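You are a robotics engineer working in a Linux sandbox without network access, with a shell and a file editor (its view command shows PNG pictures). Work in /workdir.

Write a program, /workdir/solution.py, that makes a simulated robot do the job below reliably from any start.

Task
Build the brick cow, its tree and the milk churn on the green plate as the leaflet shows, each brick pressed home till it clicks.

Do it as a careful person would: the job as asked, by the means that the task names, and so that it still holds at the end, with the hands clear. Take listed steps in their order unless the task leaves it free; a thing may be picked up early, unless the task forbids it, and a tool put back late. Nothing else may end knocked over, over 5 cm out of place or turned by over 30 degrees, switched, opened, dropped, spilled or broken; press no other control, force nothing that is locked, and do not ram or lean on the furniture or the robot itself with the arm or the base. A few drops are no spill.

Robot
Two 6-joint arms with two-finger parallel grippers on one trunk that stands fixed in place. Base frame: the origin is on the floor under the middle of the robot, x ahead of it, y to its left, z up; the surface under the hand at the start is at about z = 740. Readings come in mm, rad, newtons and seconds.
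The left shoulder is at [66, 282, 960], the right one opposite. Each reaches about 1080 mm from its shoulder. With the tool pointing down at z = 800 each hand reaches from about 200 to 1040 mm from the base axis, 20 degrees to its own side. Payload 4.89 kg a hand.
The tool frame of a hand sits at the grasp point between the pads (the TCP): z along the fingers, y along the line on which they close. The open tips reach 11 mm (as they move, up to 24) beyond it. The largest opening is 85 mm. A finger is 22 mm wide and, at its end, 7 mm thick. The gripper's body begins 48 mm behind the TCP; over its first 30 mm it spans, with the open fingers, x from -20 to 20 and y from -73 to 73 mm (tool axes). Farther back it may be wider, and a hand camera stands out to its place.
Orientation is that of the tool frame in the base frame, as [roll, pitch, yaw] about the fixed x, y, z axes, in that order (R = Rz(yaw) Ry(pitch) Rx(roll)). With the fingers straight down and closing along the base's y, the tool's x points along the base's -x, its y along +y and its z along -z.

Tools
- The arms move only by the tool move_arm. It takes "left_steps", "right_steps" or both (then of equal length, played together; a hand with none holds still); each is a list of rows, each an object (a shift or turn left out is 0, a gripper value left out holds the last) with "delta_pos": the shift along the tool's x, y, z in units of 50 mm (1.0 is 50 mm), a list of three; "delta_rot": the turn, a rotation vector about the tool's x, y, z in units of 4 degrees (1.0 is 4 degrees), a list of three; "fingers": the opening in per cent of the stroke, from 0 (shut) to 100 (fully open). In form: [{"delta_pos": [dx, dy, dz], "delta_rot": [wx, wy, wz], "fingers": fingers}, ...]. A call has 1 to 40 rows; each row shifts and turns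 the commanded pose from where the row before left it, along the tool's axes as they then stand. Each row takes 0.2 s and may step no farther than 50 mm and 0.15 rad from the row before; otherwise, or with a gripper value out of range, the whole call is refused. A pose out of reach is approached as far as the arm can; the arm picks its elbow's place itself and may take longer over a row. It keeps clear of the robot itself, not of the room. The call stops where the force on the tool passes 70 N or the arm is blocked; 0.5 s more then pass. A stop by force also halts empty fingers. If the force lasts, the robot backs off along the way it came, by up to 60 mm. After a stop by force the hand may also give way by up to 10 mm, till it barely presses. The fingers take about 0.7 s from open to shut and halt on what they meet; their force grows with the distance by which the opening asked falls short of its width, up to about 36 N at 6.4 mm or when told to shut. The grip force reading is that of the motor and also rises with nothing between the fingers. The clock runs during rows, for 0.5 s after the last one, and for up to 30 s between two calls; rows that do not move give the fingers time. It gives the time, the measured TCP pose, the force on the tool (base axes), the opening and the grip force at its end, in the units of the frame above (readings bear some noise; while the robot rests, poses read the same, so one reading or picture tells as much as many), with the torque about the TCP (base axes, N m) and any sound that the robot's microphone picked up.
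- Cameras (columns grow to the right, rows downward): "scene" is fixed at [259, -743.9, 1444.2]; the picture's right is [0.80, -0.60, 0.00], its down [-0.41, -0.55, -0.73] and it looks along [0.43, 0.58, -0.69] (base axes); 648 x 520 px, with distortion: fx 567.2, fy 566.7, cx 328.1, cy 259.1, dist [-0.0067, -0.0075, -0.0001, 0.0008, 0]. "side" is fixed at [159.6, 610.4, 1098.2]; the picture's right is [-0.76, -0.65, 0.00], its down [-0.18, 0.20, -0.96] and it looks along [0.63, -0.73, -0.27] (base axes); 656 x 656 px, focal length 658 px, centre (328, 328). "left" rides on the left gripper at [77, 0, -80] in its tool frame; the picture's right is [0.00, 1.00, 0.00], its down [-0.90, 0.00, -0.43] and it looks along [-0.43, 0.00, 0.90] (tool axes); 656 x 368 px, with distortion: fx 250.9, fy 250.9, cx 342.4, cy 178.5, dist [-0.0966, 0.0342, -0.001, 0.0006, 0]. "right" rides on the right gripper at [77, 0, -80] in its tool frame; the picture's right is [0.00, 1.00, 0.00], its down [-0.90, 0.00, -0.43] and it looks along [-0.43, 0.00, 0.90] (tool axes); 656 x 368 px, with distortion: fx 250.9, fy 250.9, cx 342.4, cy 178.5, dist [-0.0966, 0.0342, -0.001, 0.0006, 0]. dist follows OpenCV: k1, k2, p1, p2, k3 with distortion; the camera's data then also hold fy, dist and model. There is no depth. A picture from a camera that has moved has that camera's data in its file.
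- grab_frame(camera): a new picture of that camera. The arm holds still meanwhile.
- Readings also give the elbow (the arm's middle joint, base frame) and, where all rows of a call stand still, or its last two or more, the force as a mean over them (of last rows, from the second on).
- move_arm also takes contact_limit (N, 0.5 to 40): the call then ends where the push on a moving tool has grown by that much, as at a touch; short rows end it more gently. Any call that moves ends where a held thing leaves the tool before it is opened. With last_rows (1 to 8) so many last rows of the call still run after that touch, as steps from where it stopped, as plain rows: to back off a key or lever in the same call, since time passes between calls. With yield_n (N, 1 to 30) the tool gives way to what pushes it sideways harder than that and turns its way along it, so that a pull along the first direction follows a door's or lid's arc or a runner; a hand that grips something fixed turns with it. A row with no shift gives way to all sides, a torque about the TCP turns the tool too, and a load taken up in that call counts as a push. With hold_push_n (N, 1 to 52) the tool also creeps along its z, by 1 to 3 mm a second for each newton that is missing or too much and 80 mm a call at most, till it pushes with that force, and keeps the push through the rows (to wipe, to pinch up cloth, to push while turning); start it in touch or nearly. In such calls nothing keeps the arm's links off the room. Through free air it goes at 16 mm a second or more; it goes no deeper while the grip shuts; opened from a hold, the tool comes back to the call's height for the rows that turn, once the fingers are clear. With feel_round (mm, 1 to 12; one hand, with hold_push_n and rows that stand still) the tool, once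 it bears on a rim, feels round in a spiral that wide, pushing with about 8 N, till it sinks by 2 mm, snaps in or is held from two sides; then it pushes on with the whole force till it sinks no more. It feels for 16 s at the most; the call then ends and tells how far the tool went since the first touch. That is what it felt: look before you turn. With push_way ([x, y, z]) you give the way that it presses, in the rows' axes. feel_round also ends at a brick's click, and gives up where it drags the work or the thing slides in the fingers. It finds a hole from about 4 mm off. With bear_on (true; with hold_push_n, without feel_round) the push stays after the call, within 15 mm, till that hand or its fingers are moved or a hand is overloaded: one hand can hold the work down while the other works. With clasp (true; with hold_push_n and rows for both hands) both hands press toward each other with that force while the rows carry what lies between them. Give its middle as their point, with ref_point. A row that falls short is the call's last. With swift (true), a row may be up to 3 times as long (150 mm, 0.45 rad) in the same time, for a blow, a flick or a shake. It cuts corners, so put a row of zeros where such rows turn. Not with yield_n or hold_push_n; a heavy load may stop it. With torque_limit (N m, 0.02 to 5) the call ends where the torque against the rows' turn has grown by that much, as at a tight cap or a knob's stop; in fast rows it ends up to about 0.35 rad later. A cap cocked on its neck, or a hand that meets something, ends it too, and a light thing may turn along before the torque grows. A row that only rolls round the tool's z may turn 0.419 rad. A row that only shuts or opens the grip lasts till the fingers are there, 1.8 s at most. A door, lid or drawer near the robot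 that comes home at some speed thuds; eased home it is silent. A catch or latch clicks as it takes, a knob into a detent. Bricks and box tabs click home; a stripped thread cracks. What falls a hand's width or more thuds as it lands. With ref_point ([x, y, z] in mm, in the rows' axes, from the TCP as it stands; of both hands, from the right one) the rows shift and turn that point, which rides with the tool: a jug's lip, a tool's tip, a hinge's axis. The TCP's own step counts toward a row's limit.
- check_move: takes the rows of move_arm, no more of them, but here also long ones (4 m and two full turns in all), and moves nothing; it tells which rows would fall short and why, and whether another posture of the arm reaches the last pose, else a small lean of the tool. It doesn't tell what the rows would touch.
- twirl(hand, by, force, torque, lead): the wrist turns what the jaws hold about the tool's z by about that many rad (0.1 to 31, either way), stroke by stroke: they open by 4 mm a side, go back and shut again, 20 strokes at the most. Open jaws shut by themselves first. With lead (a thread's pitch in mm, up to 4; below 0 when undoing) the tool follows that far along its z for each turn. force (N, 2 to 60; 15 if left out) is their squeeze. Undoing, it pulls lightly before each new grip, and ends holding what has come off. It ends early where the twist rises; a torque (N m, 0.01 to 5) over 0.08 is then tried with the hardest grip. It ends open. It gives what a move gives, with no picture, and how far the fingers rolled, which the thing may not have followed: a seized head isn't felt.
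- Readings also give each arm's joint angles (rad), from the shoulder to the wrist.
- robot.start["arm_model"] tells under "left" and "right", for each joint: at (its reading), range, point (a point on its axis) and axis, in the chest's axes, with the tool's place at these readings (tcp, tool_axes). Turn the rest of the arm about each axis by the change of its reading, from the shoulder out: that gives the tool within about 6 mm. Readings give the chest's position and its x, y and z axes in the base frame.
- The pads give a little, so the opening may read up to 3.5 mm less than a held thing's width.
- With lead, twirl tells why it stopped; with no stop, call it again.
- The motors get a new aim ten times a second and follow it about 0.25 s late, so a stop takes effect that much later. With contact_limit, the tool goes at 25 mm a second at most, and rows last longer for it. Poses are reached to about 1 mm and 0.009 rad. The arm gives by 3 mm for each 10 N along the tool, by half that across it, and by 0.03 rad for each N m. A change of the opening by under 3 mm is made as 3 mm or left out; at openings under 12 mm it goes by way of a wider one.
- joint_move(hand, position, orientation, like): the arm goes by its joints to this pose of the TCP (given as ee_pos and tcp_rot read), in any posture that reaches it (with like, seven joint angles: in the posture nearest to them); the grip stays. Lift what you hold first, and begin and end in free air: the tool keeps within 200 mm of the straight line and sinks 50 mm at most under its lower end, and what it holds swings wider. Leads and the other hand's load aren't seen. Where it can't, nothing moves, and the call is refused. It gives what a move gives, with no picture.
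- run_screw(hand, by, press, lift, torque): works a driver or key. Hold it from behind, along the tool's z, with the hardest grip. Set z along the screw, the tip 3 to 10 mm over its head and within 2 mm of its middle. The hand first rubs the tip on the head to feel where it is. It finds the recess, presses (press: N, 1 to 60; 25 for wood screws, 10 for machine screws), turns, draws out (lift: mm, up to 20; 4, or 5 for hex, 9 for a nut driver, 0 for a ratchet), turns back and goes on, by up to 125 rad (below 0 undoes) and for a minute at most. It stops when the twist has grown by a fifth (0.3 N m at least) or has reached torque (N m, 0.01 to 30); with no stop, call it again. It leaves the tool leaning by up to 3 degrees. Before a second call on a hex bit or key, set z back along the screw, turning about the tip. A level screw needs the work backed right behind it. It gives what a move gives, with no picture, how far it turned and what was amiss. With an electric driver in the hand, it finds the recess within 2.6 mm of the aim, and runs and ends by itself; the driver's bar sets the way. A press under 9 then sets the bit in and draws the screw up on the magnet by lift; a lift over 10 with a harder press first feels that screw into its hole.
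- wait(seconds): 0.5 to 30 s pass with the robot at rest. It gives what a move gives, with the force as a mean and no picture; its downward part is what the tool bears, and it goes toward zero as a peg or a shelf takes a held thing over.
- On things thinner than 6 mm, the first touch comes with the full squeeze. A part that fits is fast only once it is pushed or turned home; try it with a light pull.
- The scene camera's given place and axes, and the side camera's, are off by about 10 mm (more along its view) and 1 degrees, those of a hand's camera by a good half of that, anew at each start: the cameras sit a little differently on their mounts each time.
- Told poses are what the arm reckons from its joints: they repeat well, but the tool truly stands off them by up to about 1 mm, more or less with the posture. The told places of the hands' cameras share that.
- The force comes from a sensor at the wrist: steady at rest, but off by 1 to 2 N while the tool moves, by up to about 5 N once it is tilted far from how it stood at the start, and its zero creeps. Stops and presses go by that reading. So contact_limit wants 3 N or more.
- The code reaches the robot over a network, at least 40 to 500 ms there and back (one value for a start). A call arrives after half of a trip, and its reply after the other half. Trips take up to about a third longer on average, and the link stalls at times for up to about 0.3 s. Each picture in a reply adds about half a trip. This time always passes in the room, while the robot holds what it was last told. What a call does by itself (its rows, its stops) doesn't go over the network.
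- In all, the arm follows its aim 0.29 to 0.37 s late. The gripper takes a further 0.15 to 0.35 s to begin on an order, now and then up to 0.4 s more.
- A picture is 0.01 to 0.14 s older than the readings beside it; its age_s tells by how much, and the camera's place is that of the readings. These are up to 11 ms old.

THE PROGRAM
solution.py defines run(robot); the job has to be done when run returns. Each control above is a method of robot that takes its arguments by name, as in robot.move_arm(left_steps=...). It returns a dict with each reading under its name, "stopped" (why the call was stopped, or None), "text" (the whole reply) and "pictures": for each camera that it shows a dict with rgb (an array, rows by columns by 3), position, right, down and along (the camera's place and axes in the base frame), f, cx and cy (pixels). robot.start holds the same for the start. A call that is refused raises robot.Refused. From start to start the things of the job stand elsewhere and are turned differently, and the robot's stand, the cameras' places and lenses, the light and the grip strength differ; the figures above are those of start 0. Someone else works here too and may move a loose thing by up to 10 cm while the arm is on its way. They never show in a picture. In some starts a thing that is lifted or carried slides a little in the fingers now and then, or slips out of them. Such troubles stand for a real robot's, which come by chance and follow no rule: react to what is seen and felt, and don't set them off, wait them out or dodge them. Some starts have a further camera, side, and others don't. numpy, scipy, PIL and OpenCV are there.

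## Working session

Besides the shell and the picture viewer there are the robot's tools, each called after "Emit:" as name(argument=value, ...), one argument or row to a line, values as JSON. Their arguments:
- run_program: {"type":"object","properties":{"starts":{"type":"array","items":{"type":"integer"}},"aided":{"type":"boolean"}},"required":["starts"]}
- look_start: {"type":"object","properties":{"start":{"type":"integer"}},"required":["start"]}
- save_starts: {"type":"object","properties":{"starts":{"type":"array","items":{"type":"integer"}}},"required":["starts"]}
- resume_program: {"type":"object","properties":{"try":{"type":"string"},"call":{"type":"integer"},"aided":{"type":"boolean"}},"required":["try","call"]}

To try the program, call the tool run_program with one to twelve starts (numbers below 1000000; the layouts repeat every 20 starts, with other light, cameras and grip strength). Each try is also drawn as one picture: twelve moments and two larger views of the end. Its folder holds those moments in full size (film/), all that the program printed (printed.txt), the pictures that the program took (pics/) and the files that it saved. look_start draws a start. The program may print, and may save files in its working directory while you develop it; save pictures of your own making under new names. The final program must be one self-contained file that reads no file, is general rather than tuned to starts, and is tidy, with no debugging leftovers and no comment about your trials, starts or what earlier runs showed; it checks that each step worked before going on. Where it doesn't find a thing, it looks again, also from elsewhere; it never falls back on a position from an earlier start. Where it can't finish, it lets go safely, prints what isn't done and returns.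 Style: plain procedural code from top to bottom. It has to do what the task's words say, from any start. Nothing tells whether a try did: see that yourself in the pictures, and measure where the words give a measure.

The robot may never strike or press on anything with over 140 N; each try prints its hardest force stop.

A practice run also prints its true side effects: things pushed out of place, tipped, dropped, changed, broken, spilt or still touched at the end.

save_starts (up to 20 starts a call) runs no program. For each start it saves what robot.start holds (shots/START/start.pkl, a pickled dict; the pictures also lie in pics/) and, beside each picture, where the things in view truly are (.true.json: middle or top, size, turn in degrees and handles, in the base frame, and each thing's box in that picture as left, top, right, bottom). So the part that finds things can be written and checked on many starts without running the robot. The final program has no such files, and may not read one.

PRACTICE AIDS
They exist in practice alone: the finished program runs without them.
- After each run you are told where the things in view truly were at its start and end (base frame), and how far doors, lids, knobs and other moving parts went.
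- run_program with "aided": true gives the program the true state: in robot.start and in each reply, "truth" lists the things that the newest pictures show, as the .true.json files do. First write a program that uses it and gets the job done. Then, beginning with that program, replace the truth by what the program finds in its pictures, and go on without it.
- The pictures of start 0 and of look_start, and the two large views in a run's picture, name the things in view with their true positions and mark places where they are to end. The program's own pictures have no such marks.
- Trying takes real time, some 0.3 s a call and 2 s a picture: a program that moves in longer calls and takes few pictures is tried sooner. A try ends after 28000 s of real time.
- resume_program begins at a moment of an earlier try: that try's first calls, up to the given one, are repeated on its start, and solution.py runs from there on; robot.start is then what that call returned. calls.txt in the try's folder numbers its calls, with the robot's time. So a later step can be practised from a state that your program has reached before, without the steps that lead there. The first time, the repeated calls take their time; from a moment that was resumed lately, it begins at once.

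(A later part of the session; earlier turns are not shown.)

```bash
cd /workdir && cat src/1_head.py src/2_arm.py
```

```text
"""Builds the brick cow, its tree and the milk churn on the green plate.

The hand cameras survey the table and are calibrated on the plate's studs. Each
brick is then found again from close by, gripped, lined up over its studs and
pressed till it clicks. Lengths are in mm, angles in rad, poses are 4 x 4 matrices.
"""
from itertools import product

import cv2
import numpy as np
from scipy.ndimage import gaussian_filter
from scipy.optimize import least_squares, linear_sum_assignment
from scipy.spatial.transform import Rotation

PITCH, BRICK, THIN = 16.0, 19.2, 6.4
STUD_HEIGHT, STUD_RADIUS, HOLE_RADIUS = 4.5, 4.7, 2.7

# Colour, shape, studs along x, studs along y, height. A part's frame is at the middle of its underside.
PLATE = 'green base plate'
KINDS = {
    PLATE: ('green', 'box', 12, 8, THIN),
    'black 2x2': ('black', 'box', 2, 2, BRICK),
    'white 2x2': ('pale', 'box', 2, 2, BRICK),
    'white 2x4': ('pale', 'box', 4, 2, BRICK),
    'white 2x6': ('pale', 'box', 6, 2, BRICK),
    'white 2x4 plate': ('pale', 'box', 4, 2, THIN),
    'brown 2x2': ('brown', 'box', 2, 2, BRICK),
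    'brown 2x3': ('brown', 'box', 3, 2, BRICK),
    'brown 2x4': ('brown', 'box', 4, 2, BRICK),
    'brown round': ('brown', 'round', 2, 2, BRICK),
    'red 2x3': ('red', 'box', 3, 2, BRICK),
    'pink slope': ('pink', 'slope', 2, 2, BRICK),
    'yellow round': ('yellow', 'round', 1, 1, BRICK),
    'grey round': ('pale', 'round', 2, 2, BRICK),
    'lime 4x4 plate': ('lime', 'box', 4, 4, THIN),
    'lime 2x2': ('lime', 'box', 2, 2, BRICK),
}

# The leaflet, in its order: the part, its middle in studs from the plate's corner,
# the height of its underside over the plate in bricks, and its quarter turns.
LEAFLET = [
    ('black 2x2', 1, 2, 0, 0), ('black 2x2', 5, 2, 0, 0),
    ('white 2x2', 1, 2, 1, 0), ('white 2x2', 5, 2, 1, 0),
    ('white 2x6', 3, 2, 2, 0),
    ('brown 2x2', 1, 2, 3, 0), ('white 2x2', 3, 2, 3, 0), ('brown 2x3', 5.5, 2, 3, 0),
    ('red 2x3', 5.5, 2, 4, 0), ('white 2x4 plate', 2, 2, 4, 0),
    ('white 2x4', 6, 2, 5, 0),
    ('brown 2x4', 5, 2, 6, 1), ('pink slope', 7, 2, 6, 0),
    ('yellow round', 5.5, 0.5, 7, 0), ('yellow round', 5.5, 3.5, 7, 0),
    ('brown round', 10, 6, 0, 0), ('grey round', 11, 1, 0, 0),
    ('brown round', 10, 6, 1, 0),
    ('lime 4x4 plate', 10, 6, 2, 0),
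    ('lime 2x2', 10, 6, 7 / 3, 0),
]

SIDE = {'left': 1, 'right': -1}
SHOULDERS = {'left': (60, 420, 960), 'right': (60, -420, 960)}
TABLE_GUESS = 740.0
HOVER = 7.0
OFFSETS = [(0, 0), (0, 0), (0.8, 0), (-0.8, 0), (0, 0.8), (0, -0.8)]
GRID_X, GRID_Y = np.arange(280.0, 1200, 2), np.arange(-850.0, 850, 2)
CAMERA_MOUNT = np.array([[0, -0.90278, -0.43010, 77], [1, 0, 0, 0], [0, -0.43010, 0.90278, -80], [0, 0, 0, 1]])

# What the program knows as it goes; run() fills it.
state = {}
inv = np.linalg.inv


# ---------------------------------------------------------------- poses and shapes

def frame(position, rotation):
    pose = np.eye(4)
    pose[:3, :3], pose[:3, 3] = rotation.as_matrix(), position
    return pose


def flat(x, y, z, yaw=0.0):
    c, s = np.cos(yaw), np.sin(yaw)
    return np.array([[c, -s, 0, x], [s, c, 0, y], [0, 0, 1, z], [0, 0, 0, 1]])


def stance(x, y, z, yaw=0.0, tilt=0.0):
    """A tool pose with the fingers down, or tilted towards the yaw's direction, and the camera behind them."""
    return frame((x, y, z), Rotation.from_euler('yz', [np.pi - tilt, yaw]))


def nudge(six):
    return frame(six[:3], Rotation.from_rotvec(six[3:6]))


def six_of(pose):
    return np.r_[pose[:3, 3], Rotation.from_matrix(pose[:3, :3]).as_rotvec()]


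def carry(pose, points):
    return points @ pose[:3, :3].T + pose[:3, 3]


def wrap(angle):
    return (angle + np.pi) % (2 * np.pi) - np.pi


def heading(pose):
    return np.arctan2(-pose[0, 1], pose[1, 1])


def half_size(kind):
    return np.array(KINDS[kind][2:4]) * PITCH / 2 - 0.1


def symmetry(kind):
    """The smallest turn that leaves a part looking the same."""
    _, shape, along, across, _ = KINDS[kind]
    return 2 * np.pi if shape == 'slope' else np.pi / 2 if along == across else np.pi


def studs_of(kind, every_cell=False):
    _, shape, along, across, _ = KINDS[kind]
    cells = PITCH * np.array([[i - (along - 1) / 2, j - (across - 1) / 2] for i in range(along) for j in range(across)])
    return cells[cells[:, 0] < 0] if shape == 'slope' and not every_cell else cells


def outside(kind, xy):
    """How far points of a part's own frame lie outside its footprint; below 0 inside."""
    if KINDS[kind][1] == 'round':
        return np.hypot(xy[..., 0], xy[..., 1]) - half_size(kind)[0]
    over = np.abs(xy[..., :2]) - half_size(kind)
    return np.linalg.norm(np.maximum(over, 0), axis=-1) + np.minimum(over.max(-1), 0)


def circle(count):
    angles = (np.arange(count) + 0.5) * 2 * np.pi / count
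    return np.stack([np.cos(angles), np.sin(angles)], 1)


def top_outline(kind):
    """Points round a part's level top, 2 mm apart, and their outward normals."""
    shape, (a, b) = KINDS[kind][1], half_size(kind)
    if shape == 'round':
        normals = circle(int(np.pi * a))
        return a * normals, normals
    front = 0 if shape == 'slope' else a
    edge = [(x, s * b, 0, s) for s in (-1, 1) for x in np.arange(2 - a, front - 1, 2)]
    edge += [(x, y, s, 0) for x, s in ((-a, -1), (front, 1)) for y in np.arange(2 - b, b - 1, 2)]
    return np.array(edge)[:, :2], np.array(edge)[:, 2:]


def box_corners(low, high):
    return np.array([[x, y, z] for x in (low[0], high[0]) for y in (low[1], high[1]) for z in (low[2], high[2])], float)


def part_corners(kind, pose):
    return carry(pose, box_corners((*-half_size(kind), 0), (*half_size(kind), KINDS[kind][4] + STUD_HEIGHT)))


def hull_points(kind):
    """Points that span a part: the corners or rims of its body, and the rims of its studs."""
    (a, b), shape, height = half_size(kind), KINDS[kind][1], KINDS[kind][4]
    foot = a * circle(20) if shape == 'round' else np.array([[-a, -b], [-a, b], [a, b], [a, -b]])
    top = np.minimum(foot, (0, b)) if shape == 'slope' else foot
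    studs = (studs_of(kind)[:, None] + STUD_RADIUS * circle(8)).reshape(-1, 2)
    rings = ((foot, 0), (foot, 4), (top, height), (studs, height + STUD_HEIGHT))
    return np.vstack([np.c_[ring, np.full(len(ring), z)] for ring, z in rings])


def box_skin(low, high, spacing):
    axes = [np.linspace(a, b, 2 + int(abs(b - a) / spacing)) for a, b in zip(low, high)]
    grid = np.stack(np.meshgrid(*axes), -1).reshape(-1, 3)
    return grid[((grid == low) | (grid == high)).any(1)]


def fingertip(opening):
    """How far the fingertips reach beyond the TCP."""
    return np.sqrt(57 ** 2 - (opening / 2 - 6) ** 2) - 32.8


def gripper_boxes(opening):
    """Boxes in the tool frame that hold the pads, the knuckles, the body, the wrist and the camera."""
    tip, half = fingertip(opening), opening / 2
    boxes = [((-11, s * half, tip - 38), (11, s * (half + 7.5), tip)) for s in (-1, 1)]
    boxes += [((-11, s * half, tip - 38), (11, s * (half + 12), tip - 24)) for s in (-1, 1)]
    boxes += [((-20, s * half, tip - 62), (20, s * (half + 32), tip - 36)) for s in (-1, 1)]
    return boxes + [((-20, -75, -103), (20, 75, -48)), ((-56, -45, -300), (45, 45, -84)), ((38, -22, -116), (97, 22, -84))]


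def built_parts():
    return [(kind, state['plate'] @ seat) for kind, seat in state['built']]


def missing():
    """The kinds of the parts that are neither built nor known to stand loose."""
    wanted = [kind for kind, *_ in LEAFLET[len(state['built']):]]
    for part in state['loose']:
        wanted.remove(part['kind'])
    return wanted


def obstacles(without=None):
    """All that stands on the table, as kinds and poses."""
    things = [(part['kind'], part['pose']) for part in state['loose'] if part is not without]
    return things + ([] if state['plate'] is None else [(PLATE, state['plate'])] + built_parts())


def hand_skin(opening, held=None):
    """Points all over the gripper, and over the part that it holds, in the tool frame."""
    opening = round(opening)
    if opening not in state['skins']:
        state['skins'][opening] = np.vstack([box_skin(*box, 3 if i < 2 else 8) for i, box in enumerate(gripper_boxes(opening))])
    if held is None:
        return state['skins'][opening]
    half = half_size(held['kind'])
    return np.vstack([state['skins'][opening], carry(held['grip'], box_skin((*-half, 0), (*half, KINDS[held['kind']][4]), 7))])


def clearance(pose, skin, things):
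    """The room between these points of the tool and the things or the leaning leaflet; room above counts threefold."""
    points = carry(pose, skin)
    if points[:, 2].min() < state['table'] + 0.6:
        return 0
    foot = state['foot'][np.searchsorted(GRID_Y[:-1], points[:, 1])]
    room = (foot + 0.55 * (points[:, 2] - state['table']) - points[:, 0]).min() - 6
    for kind, place in things:
        top = place[2, 3] + KINDS[kind][4]
        if np.hypot(*(place - pose)[:2, 3]) < 170 + half_size(kind)[0] and top > pose[2, 3] - 80:
            low = points[points[:, 2] < top + 15]
            if len(low):
                beside, above = outside(kind, carry(inv(place), low)), 3 * (low[:, 2] - top)
                room = min(room, np.maximum(beside, above).min(), np.maximum(beside + 3.2, above - 3 * STUD_HEIGHT).min())
    return room


# ---------------------------------------------------------------- the arms

def forearm_end(hand, pose):
    """Where the wrist begins for this tool pose, from the shoulder, and which way the arm then points."""
    wrist = pose[:3, 3] - 242.2 * pose[:3, 2] - SHOULDERS[hand]
    azimuth = np.arctan2(wrist[1], wrist[0]) + SIDE[hand] * np.arcsin(134 / max(np.hypot(*wrist[:2]), 134))
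    link = np.cross(pose[:3, 2], [-np.sin(azimuth), np.cos(azimuth), 0])
    return wrist - 100 * link / np.linalg.norm(link), azimuth


def arm_span(hand, pose):
    """How far the upper arm and forearm have to stretch for this tool pose, and which way the arm then points."""
    joint, azimuth = forearm_end(hand, pose)
    return np.hypot(joint[0] * np.cos(azimuth) + joint[1] * np.sin(azimuth), joint[2]), azimuth


def wrist_clear(hand, pose):
    """Whether the forearm's end, which hangs low behind a tilted tool, keeps off what is built."""
    if pose[2, 2] < -0.95:
        return True
    joint = forearm_end(hand, pose)[0] + SHOULDERS[hand]
    return all(place[2, 3] < joint[2] - 80 or np.hypot(*(place[:2, 3] - joint[:2])) > 230 for _, place in built_parts())


def reachable(hand, pose):
    span, azimuth = arm_span(hand, pose)
    return (250 < span < 805 and abs(wrap(heading(pose) - azimuth)) < 2.7
            and SIDE[hand] * pose[1, 3] > -270 and wrist_clear(hand, pose))


def drawn_in(hand, pose):
    """The pose, shifted towards the shoulder as far as the arm's length asks."""
    while arm_span(hand, pose)[0] > 804:
        azimuth = arm_span(hand, pose)[1]
        pose = flat(-3 * np.cos(azimuth), -3 * np.sin(azimuth), 0) @ pose
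    return pose


def raised(pose, by):
    return flat(0, 0, by) @ pose


def reading(hand, name):
    return state['reply'][f'{hand}_{name}']


def tool(hand):
    return frame(reading(hand, 'ee_pos'), Rotation.from_euler('xyz', reading(hand, 'tcp_rot')))


def between(hand, start, goal, step=45):
    """Poses along the straight way, one for each row, turning the way round that the wrist allows."""
    yaws = [azimuth + wrap(heading(pose) - azimuth) for pose in (start, goal) for azimuth in [arm_span(hand, pose)[1]]]
    first, last = (flat(0, 0, 0, -yaw) @ pose for yaw, pose in zip(yaws, (start, goal)))
    lean, shift, turn = six_of(inv(first) @ last)[3:], (goal - start)[:3, 3], yaws[1] - yaws[0]
    count = int(max(np.linalg.norm(shift) / step, np.hypot(turn, np.linalg.norm(lean)) / 0.135)) + 1
    return [flat(*(start[:3, 3] + t * shift), yaws[0] + t * turn)
            @ frame((0, 0, 0), Rotation.from_matrix(first[:3, :3]) * Rotation.from_rotvec(t * lean))
            for t in np.arange(1, count + 1) / count]


def send(hand, rows, **limits):
    """Plays rows, 40 to a call. False if a call was stopped."""
    for first in range(0, len(rows), 40):
        state['reply'] = state['robot'].move_arm(**{hand + '_steps': rows[first:first + 40]}, **limits)
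        for sound in state['heard']:
            state['heard'][sound] += str(state['reply'].get('heard')).count(sound)
        if state['reply'].get('heard') or state['reply']['stopped']: trace('reply', state['reply'].get('heard'), str(state['reply']['stopped'])[:75])  # DEV
        if state['reply']['stopped']:
            state['aim'][hand] = tool(hand)
            return False
    return True


def move(hand, *goals, opening=None, pressing=False, step=45, **limits):
    """Goes through the poses in straight lines, resting at each. The rows count from the last aim, which a pressing tool lags behind."""
    rows = []
    for goal in goals:
        poses = [state['aim'][hand]] + between(hand, state['aim'][hand], goal, step)
        rows += [{'delta_pos': (six[:3] / 50).tolist(), 'delta_rot': (np.degrees(six[3:]) / 4).tolist()}
                 for six in (six_of(inv(a) @ b) for a, b in zip(poses, poses[1:]))] + [{}]
        state['aim'][hand] = goal
    if opening is not None:
        rows[0]['fingers'] = min(100.0, opening / 0.851)
    if not send(hand, rows, **limits):
        return False
    if pressing:
        return True
    miss = six_of(inv(goals[-1]) @ tool(hand))
    distance, turn = np.linalg.norm(miss[:3]), np.linalg.norm(miss[3:])
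    state['aim'][hand] = goals[-1] @ nudge(miss / 2 if distance < 1.2 and turn < 0.015 else miss)
    if not (distance < 4 and turn < 0.03): trace('!missed', hand, miss, goals[-1][:3, 3], np.array(reading(hand, 'wrist_force')))  # DEV
    return distance < 4 and turn < 0.03


def set_fingers(hand, opening):
    send(hand, [{'fingers': min(100.0, opening / 0.851)}])
    return reading(hand, 'gripper_width')


def holding():
    """Whether the fingers still have the part between them."""
    held = state['held']
    return held is not None and abs(reading(held['hand'], 'gripper_width') - held['width']) < 4


def travel(hand, goal, opening=None):
    """Up, across and down to the goal, as low as all that stands on the table allows."""
    if hand != state['busy']:
        park()
        state['busy'] = hand
    skin = hand_skin(max(reading(hand, 'gripper_width'), opening or 0), state['held'])
    things = obstacles()
    for _ in range(2):
        start = state['aim'][hand]
        for height in state['table'] + np.arange(70, 330, 15):
            way = [drawn_in(hand, raised(pose, max(0, height - pose[2, 3]))) for pose in (start, goal)]
            farthest = max(between(hand, *way), key=lambda pose: arm_span(hand, pose)[0])
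            if arm_span(hand, farthest)[0] > 810:
                way.insert(1, drawn_in(hand, farthest))
            poses = way[:1] + [pose for leg in zip(way, way[1:]) for pose in between(hand, *leg, 20)]
            if all(clearance(pose, skin, things) > 20 and wrist_clear(hand, pose) for pose in poses):
                break
        if way[0][2, 3] > start[2, 3] + 1 and opening is not None:
            move(hand, way.pop(0))
        way = [pose for pose in way if min(abs(pose - end).max() for end in (start, goal)) > 1]
        if move(hand, *way, goal, opening=opening, step=45 if state['held'] is None else 25):
            return True
        if state['held'] is not None and not holding():
            break
    return False


def park():
    hand = state['busy']
    if hand is not None:
        travel(hand, stance(500, 540 * SIDE[hand], 1000))
    state['busy'] = None
```

```bash
cd /workdir && cat src/6_act.py src/8_main.py
```

```text
# ---------------------------------------------------------------- handling a part

def viewpoint(hand, pose, aheads, ups, skin):
    """A pose above and ahead of a working pose from which the camera sees that place well, or None."""
    things = obstacles()
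    for up in ups:
        for ahead in aheads:
            there = raised(pose @ flat(-ahead, 0, 0), up)
            above = raised(pose, there[2, 3] - pose[2, 3])
            if reachable(hand, there) and all(clearance(one, skin, things) > 8 for one in [above] + between(hand, above, there, 15)):
                return there
    return None


def sight_part(plan, opening):
    """Looks at the part from close by and corrects its pose. False if it isn't where it was."""
    hand, part, kind = plan['hand'], plan['part'], plan['part']['kind']
    length = half_size(kind).max()
    pose = part['pose'] @ plan['grasp']['pose']
    there = viewpoint(hand, pose, [a for a in (55, 40, 25, 10, -5) if a < 88 - length], (45, 65, 90, 120, 160), hand_skin(opening))
    if not travel(hand, drawn_in(hand, raised(pose, 160)) if there is None else there, opening):
        return False
    view = masked(look(hand), [(other, pose) for other, pose in built_parts() if pose[2, 3] + KINDS[other][4] > part['pose'][2, 3]])
    yaws = heading(part['pose']) + np.linspace(-1, 1, 9) * (5 / length if length > 10 else 0)
    _, share, pose = scan([view], kind, square_round(part['pose'][:2, 3], 22), part['pose'][2, 3], yaws)
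    six, agreed = fit(view, [(kind, pose)], pose, (3, 3, 0.6, 0, 0, 0.1 * (length > 10)))
    trace('sight', kind, 'scan', share, 'fit', agreed, 'moved', deg6(inv(part['pose']) @ pose @ nudge(six))[[0, 1, 2, 5]])  # DEV
    upright = holes_seen([view], kind, pose) > holes_seen([view], kind, pose @ stance(0, 0, KINDS[kind][4] + STUD_HEIGHT))
    if share < 0.35 or agreed < 0.4 or not upright or np.hypot(*(pose - part['pose'])[:2, 3]) > 9:
        return False
    part['pose'] = pose @ nudge(six)
    return True


def grip_seen(view, held, slack):
    """How the held part seems to have moved about the pinch, and how well it agrees with the picture."""
    pose = view['tool'] @ held['grip']
    return fit(view, [(held['kind'], pose)], pose @ held['pinch'], slack, (4, 3, 2, 1.5, 1.5))


def shift_grip(held, six):
    held['grip'] = held['grip'] @ held['pinch'] @ nudge(six) @ inv(held['pinch'])


def pick(plan):
    """Takes the part. False, with the hand open and above the table, if that fails."""
    hand, part, grasp = plan['hand'], plan['part'], plan['grasp']
    kind, width, things = part['kind'], grasp['width'], obstacles(part)
    opening = width + next((more for more in (14, 10) if clearance(part['pose'] @ grasp['pose'], hand_skin(width + more), things) > 4), 7)
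    if not sight_part(plan, opening):
        return False
    pose = part['pose'] @ grasp['pose']
    above = drawn_in(hand, raised(pose, max(state['aim'][hand][2, 3] - pose[2, 3], 28)))
    if not (move(hand, above, raised(pose, 26)) and move(hand, pose, step=5, contact_limit=5)):
        move(hand, above)
        return False
    held = {'hand': hand, 'kind': kind, 'width': width, 'pinch': grasp['pinch'], 'from': part['pose']}
    set_fingers(hand, 0)
    state['held'] = held
    if holding():
        view = look(hand)
        held['grip'] = inv(view['tool']) @ part['pose']
        off = six_of(inv(part['pose'] @ grasp['pinch']) @ view['tool'] @ inv(grasp['pose']) @ grasp['pinch'])
        round_one = KINDS[kind][1] == 'round'
        shift_grip(held, off * (0, 1, 0, 0, 0, not round_one))
        held['slack'] = (3, 0.4, 0, 0, 0, 0.005 if not round_one else 0.1 * (width > 20))
        six, agreed = grip_seen(view, held, held['slack'])
        trace('gripped', reading(hand, 'gripper_width'), reading(hand, 'gripper_force'), 'off', deg6(nudge(off)), 'seen', deg6(nudge(six))[[0, 1, 5]], agreed, 'free', deg6(nudge(grip_seen(view, held, (3, .4, 3, 0, .1, .005))[0]))[[0, 2, 4]])  # DEV
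        if agreed > 0.3 and abs(six[0]) < 2.5:
            shift_grip(held, six * (0, 1, 0, 0, 0, 1))
            held['bias'], held['agreed'] = six[0], agreed
            state['loose'] = [other for other in state['loose'] if other is not part]
            move(hand, drawn_in(hand, raised(pose, 32)), step=16)
            return True
    state['held'] = None
    set_fingers(hand, opening)
    move(hand, above)
    return False


def check_grip(view):
    """Whether the part still sits in the fingers as it was taken."""
    held = state['held']
    six, agreed = grip_seen(view, held, held['slack'])
    trace('held', 'dx', six[0] - held['bias'], deg6(nudge(six))[[1, 5]], agreed, 'free', deg6(nudge(grip_seen(view, held, (3, .4, 3, 0, .1, .005))[0]))[[0, 2, 4]])  # DEV
    shift, share = {'yellow': (1.7, 0.3), 'black': (1.2, 0.6)}.get(KINDS[held['kind']][0], (0.6, 0.6))
    if min(abs(six[0] - held['bias']), abs(six[0])) > shift or agreed < share * held['agreed']:
        return False
    shift_grip(held, six * (0, 0.5, 0, 0, 0, 0.5))
    return True


def let_go():
    """Opens the fingers a little and lifts them off the part."""
    held, state['held'] = state['held'], None
    set_fingers(held['hand'], held['width'] + 7)
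    move(held['hand'], drawn_in(held['hand'], raised(state['aim'][held['hand']], 32)), step=16)


def set_down(spot):
    """Stands the held part on the table. Where something lies on that spot, it keeps hold."""
    held = state['held']
    hand, pose = held['hand'], spot @ inv(held['grip'])
    if not (travel(hand, drawn_in(hand, raised(pose, 45))) and holding()):
        return
    move(hand, raised(pose, -2), step=4, contact_limit=4, pressing=True)
    trace('set down', deg6(inv(pose) @ tool(hand)), np.array(reading(hand, 'wrist_force')))  # DEV
    state['aim'][hand] = tool(hand)
    if tool(hand)[2, 3] > pose[2, 3] + 10:
        move(hand, drawn_in(hand, raised(pose, 45)))
    elif holding():
        let_go()
        if spot[2, 2] > 0.999:
            state['loose'].append({'kind': held['kind'], 'pose': spot})


def spare_spot():
    """Another free spot on the table for the held part, near the hand and within its reach."""
    held = state['held']
    pose = tool(held['hand']) @ held['grip']
    pose[2, 3] -= carry(pose, hull_points(held['kind']))[:, 2].min()
    spots = [flat(*spot[:2] - pose[:2, 3], spot[2]) @ pose for spot in free_spots(held, pose[:2, 3])
             if np.hypot(*spot[:2] - pose[:2, 3]) > 50]
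    return next((spot for spot in spots if strain(held['hand'], spot @ inv(held['grip'])) < np.inf), held['from'])


def put_away(spot):
    """Frees the hand: puts its part on this spot of the table or, failing that, on another. False if the part has slipped out."""
    for attempt in range(3):
        if holding():
            set_down(spare_spot() if attempt or spot is None else spot)
    if state['held'] is None:
        return True
    let_go()
    return False


def sight_seat(view, seat):
    """Measures the plate anew and gives the seat's pose from the studs round it; None if the plate isn't there."""
    held = state['held']
    view = masked(view, [(held['kind'], view['tool'] @ held['grip'])])
    plate, bare = state['plate'], masked(view, built_parts())
    bare['seen'] *= view['seen']
    yaws = heading(plate) + np.radians([-1.5, 0, 1.5])
    _, share, rough = scan([bare], PLATE, square_round(plate[:2, 3], 4), plate[2, 3], yaws)
    plate = flat(*(rough - plate)[:2, 3], 0) @ plate @ flat(0, 0, 0, heading(rough) - heading(plate))
    parts = [(PLATE, plate)] + [(kind, plate @ pose) for kind, pose in state['built']]
    six, agreed = fit(view, parts, plate, (3, 3, 1, 0.003, 0.003, 0.03))
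    trace('plate', deg6(inv(state['plate']) @ plate @ nudge(six)), 'scan', share, 'fit', agreed)  # DEV
    state['plate lost'] = agreed < 0.5 or not rim_agrees(bare, plate @ nudge(six))
    if state['plate lost']:
        return None
    state['plate'] = plate @ nudge(six)
    pose, parts = state['plate'] @ seat, [(PLATE, state['plate'])] + built_parts()
    six, agreed = fit(view, parts, pose, (0.4, 0.4, 0, 0, 0, 0.003), (2, 1.5, 1.5), within=np.linalg.norm(half_size(held['kind'])) + 14)
    trace('seat', deg6(nudge(six))[[0, 1, 5]], agreed)  # DEV
    return pose @ nudge(six)


def away_from_neighbours(kind, seat):
    """The direction, in the seat's frame, that leads away from a brick which the part will touch at its side."""
    for other, pose in state['built']:
        there = (inv(seat) @ pose)[:3, 3]
        if abs(there[2]) < 1 and outside(other, carry(inv(pose) @ seat, np.c_[top_outline(kind)[0], 0 * top_outline(kind)[0][:, 0]])).min() < 1:
            return -there[:2] / np.linalg.norm(there[:2])
    return np.zeros(2)


def line_up(pose, away, studs):
    """Brings the held part to rest just over its studs and lightly against its neighbour. Gives that pose, or None.

    Each approach is a step big enough for the arm to make, and is repeated till it ends close enough."""
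    held = state['held']
    hand, to_tool = held['hand'], inv(held['grip'])
    aside = pose @ flat(*3.5 * away, 10.5, 0.022) @ to_tool
    if not move(hand, raised(aside, max(state['aim'][hand][2, 3] - aside[2, 3], 3))):
        return None
    pose = pose @ flat(*-0.2 * away, 0)
    for _ in range(8):
        if not (move(hand, aside) and move(hand, raised(pose, HOVER) @ to_tool) and holding()):
            return None
        off = (carry(inv(pose) @ tool(hand) @ held['grip'], studs) - studs)[:, :2]
        shove = min(off.mean(0) @ away, 0) * away
        pose = pose @ flat(*shove, 0)
        trace('hover', deg6(inv(pose) @ tool(hand) @ held['grip']), np.linalg.norm(off - shove, axis=1).max(), np.linalg.norm(shove))  # DEV
        if np.linalg.norm(off - shove, axis=1).max() < 0.4:
            break
    return pose


def unseated():
    """How many of the parts that count as built have not clicked, or have popped off since."""
    return len(state['built']) - state['heard']['click'] + state['heard']['pop']


def press(hand, force, lean=(0, 0)):
    """From the hover, pushes down in small steps till a sound or the force, then eases off.

    Gives the height over the seat at which it bore the full force, else infinity."""
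    idle, start, heard = reading(hand, 'wrist_force')[2], state['aim'][hand], dict(state['heard'])
    zero = np.array(reading(hand, 'wrist_force'))  # DEV
    for depth in np.arange(HOVER - 1, 36, 2):
        moved = move(hand, flat(*np.multiply(lean, min(depth - 5, 8)), -depth) @ start, pressing=True, step=4)
        push, sunk = reading(hand, 'wrist_force')[2] - idle, start[2, 3] - tool(hand)[2, 3]
        trace(' press', depth, 'h', HOVER - sunk, 'F', push, 'side', (np.array(reading(hand, 'wrist_force')) - zero) @ state['plate'][:3, :2], 'xy', (tool(hand) - start)[:3, 3] @ state['plate'][:3, :2])  # DEV
        if state['heard'] != heard or not moved or push > force or sunk > HOVER + 2.5:
            break
    if state['heard']['click'] == heard['click']:
        move(hand, raised(start, -min(sunk, HOVER)), pressing=True)
    if state['heard']['click'] > heard['click']:
        move(hand, raised(start, -max(sunk - 0.3, HOVER - 1)), pressing=True)
    return HOVER - sunk if push > force else np.inf


def push_down(top, force, lean=(0, 0)):
    """Presses on the studs at this pose with the shut fingertips. Gives what press gives."""
    plan = pressing_plan(top)
    if plan is None:
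        return np.inf
    hand = plan['hand']
    set_fingers(hand, 0)
    if not (travel(hand, raised(plan['pose'], HOVER + 6)) and move(hand, raised(plan['pose'], HOVER))):
        return np.inf
    height = press(hand, force, lean)
    move(hand, drawn_in(hand, raised(plan['pose'], HOVER + 15)))
    return height


def firm_up():
    """After a pop, presses on top of each stack, the newest first, till as many joints have clicked as there are parts."""
    feet = [pose for _, pose in built_parts() if pose[2, 3] < state['plate'][2, 3] + BRICK]
    for foot in feet[::-1] * 2:
        if state['heard']['pop'] and unseated() > 0:
            level = max(pose[2, 3] + KINDS[kind][4] for kind, pose in built_parts() if outside(kind, (inv(pose) @ foot)[:2, 3]) < 0)
            push_down(raised(foot, level + STUD_HEIGHT - foot[2, 3]), 30)
            trace('!firm up', state['heard'], unseated())  # DEV


def seat_part(seat, offset):
    """Carries the held part to its seat and presses it home, aiming off by the offset. True once it is home.

    A part that may have entered is never lifted, as the plate would come with it: it is pressed again from above.
    The nose juts out beyond the legs, so its press leans towards them."""
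    held = state['held']
    hand, kind = held['hand'], held['kind']
    studs, pose = studs_under(kind, seat, state['built']), state['plate'] @ seat @ inv(held['grip'])
    there = viewpoint(hand, pose, (40, 25, 10, -5), (30, 45, 70, 100, 130), hand_skin(held['width'], held))
    if not (travel(hand, drawn_in(hand, raised(pose, 130)) if there is None else there) and holding()):
        return False
    view, away = look(hand), away_from_neighbours(kind, seat)
    pose = sight_seat(view, seat) if check_grip(view) else None
    if pose is not None:
        pose = line_up(pose @ flat(*held['pinch'][:2, :2] @ offset, 0), away, studs)
    if pose is None:
        return False
    lean = -0.2 * pose[:2, :2] @ away * (KINDS[kind][1] == 'slope')
    heard, before = dict(state['heard']), unseated()
    press(hand, 6 + 2.8 * len(studs), lean)
    if state['heard'] == heard and len(studs) == 1:
        trace('!no click', kind)  # DEV
        state['misses'] += 1
        return False
    let_go()
    state['built'].append((kind, seat))
    top = pose @ flat(*np.minimum(studs.mean(0)[:2], studs_of(kind).max(0)), KINDS[kind][4] + STUD_HEIGHT)
    for force in 3.2 * len(studs) + np.array([12, 24]):
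        firm_up()
        if unseated() <= before:
            return True
        trace('!no click', kind)  # DEV
        height = push_down(top, force, lean)
        if 2.3 < height < np.inf:
            break
    if unseated() <= before or height <= 2.3:
        return True
    trace('!no click from above', kind)  # DEV
    state['misses'] += 1
    state['built'].pop()
    state['loose'].append({'kind': kind, 'pose': raised(pose, STUD_HEIGHT)})
    return False


# ---------------------------------------------------------------- the job

def add_part(step):
    """Does one step of the leaflet. True once its part is home."""
    kind, seat = step[0], seat_of(step)
    state['misses'] = 0
    for _ in range(14):
        plan = plan_step(kind, seat)
        if plan is None:
            trace('!no plan', kind)  # DEV
            views = survey()
            take_stock(views)
            account_for_all(views)
            plan = plan_step(kind, seat)
        if plan is None:
            return False
        origin = plan['part']['pose']
        trace('PLAN', len(state['built']), kind, plan['hand'], 'relay %s' % plan['spot'][:2, 3] if 'spot' in plan else 'direct', plan['cost'], 'at', origin[:2, 3], 'grasp', deg6(plan['grasp']['pinch'])[[0, 1, 5]], 'tilt', np.degrees(np.arcsin((inv(plan['grasp']['pinch']) @ plan['grasp']['pose'])[0, 2])))  # DEV
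        if not pick(plan):
            search(origin[:2, 3], plan['part'])
            continue
        if 'seat' in plan and seat_part(plan['seat'], OFFSETS[state['misses'] % len(OFFSETS)]):
            return True
        if 'seat' in plan and holding(): trace('!put back', kind)  # DEV
        if state['held'] is not None and not put_away(plan.get('spot', origin if origin[2, 3] < state['table'] + 3 else None)):
            trace('!dropped', kind)  # DEV
            search(tool(plan['hand'])[:2, 3])
        if state.pop('plate lost', False):
            views = find_plate()
            if views is None:
                return False
            take_stock(views)
            account_for_all(views)
    return False


def build():
    views = get_ready()
    if views is not None:
        state['plate'] = min(state['plate'], state['plate'] @ flat(0, 0, 0, np.pi), key=building_cost)
        account_for_all(views)
        for step in LEAFLET:
            if not add_part(step):
                return


def run(robot):
    state.clear()
    state.update({'robot': robot, 'reply': robot.start, 'busy': None, 'held': None, 'skins': {}, 'rays': {},
                  'heard': {'click': 0, 'pop': 0},
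                  'mount': {hand: CAMERA_MOUNT for hand in SIDE}, 'wood': {hand: np.float32([0.17, -0.4, 5.1]) for hand in SIDE},
                  'table': TABLE_GUESS, 'foot': np.full(len(GRID_Y), 2 * GRID_X[-1]),
                  'plate': None, 'built': [], 'loose': []})
    state['aim'] = {hand: tool(hand) for hand in SIDE}
    home = tool('right')
    try:
        build()
    except robot.Refused as refusal:
        print('The robot refused a move:', refusal)
        state['aim'] = {hand: tool(hand) for hand in SIDE}
        if state['held'] is not None:
            put_away(None)
    travel('right', home)
    undone = [step[0] for step in LEAFLET[len(state['built']):]]
    if unseated() > 0:
        undone.append('a joint that has not clicked home')
    print('Not done: ' + ', '.join(undone) if undone else 'The cow, the tree and the churn are built.')
```

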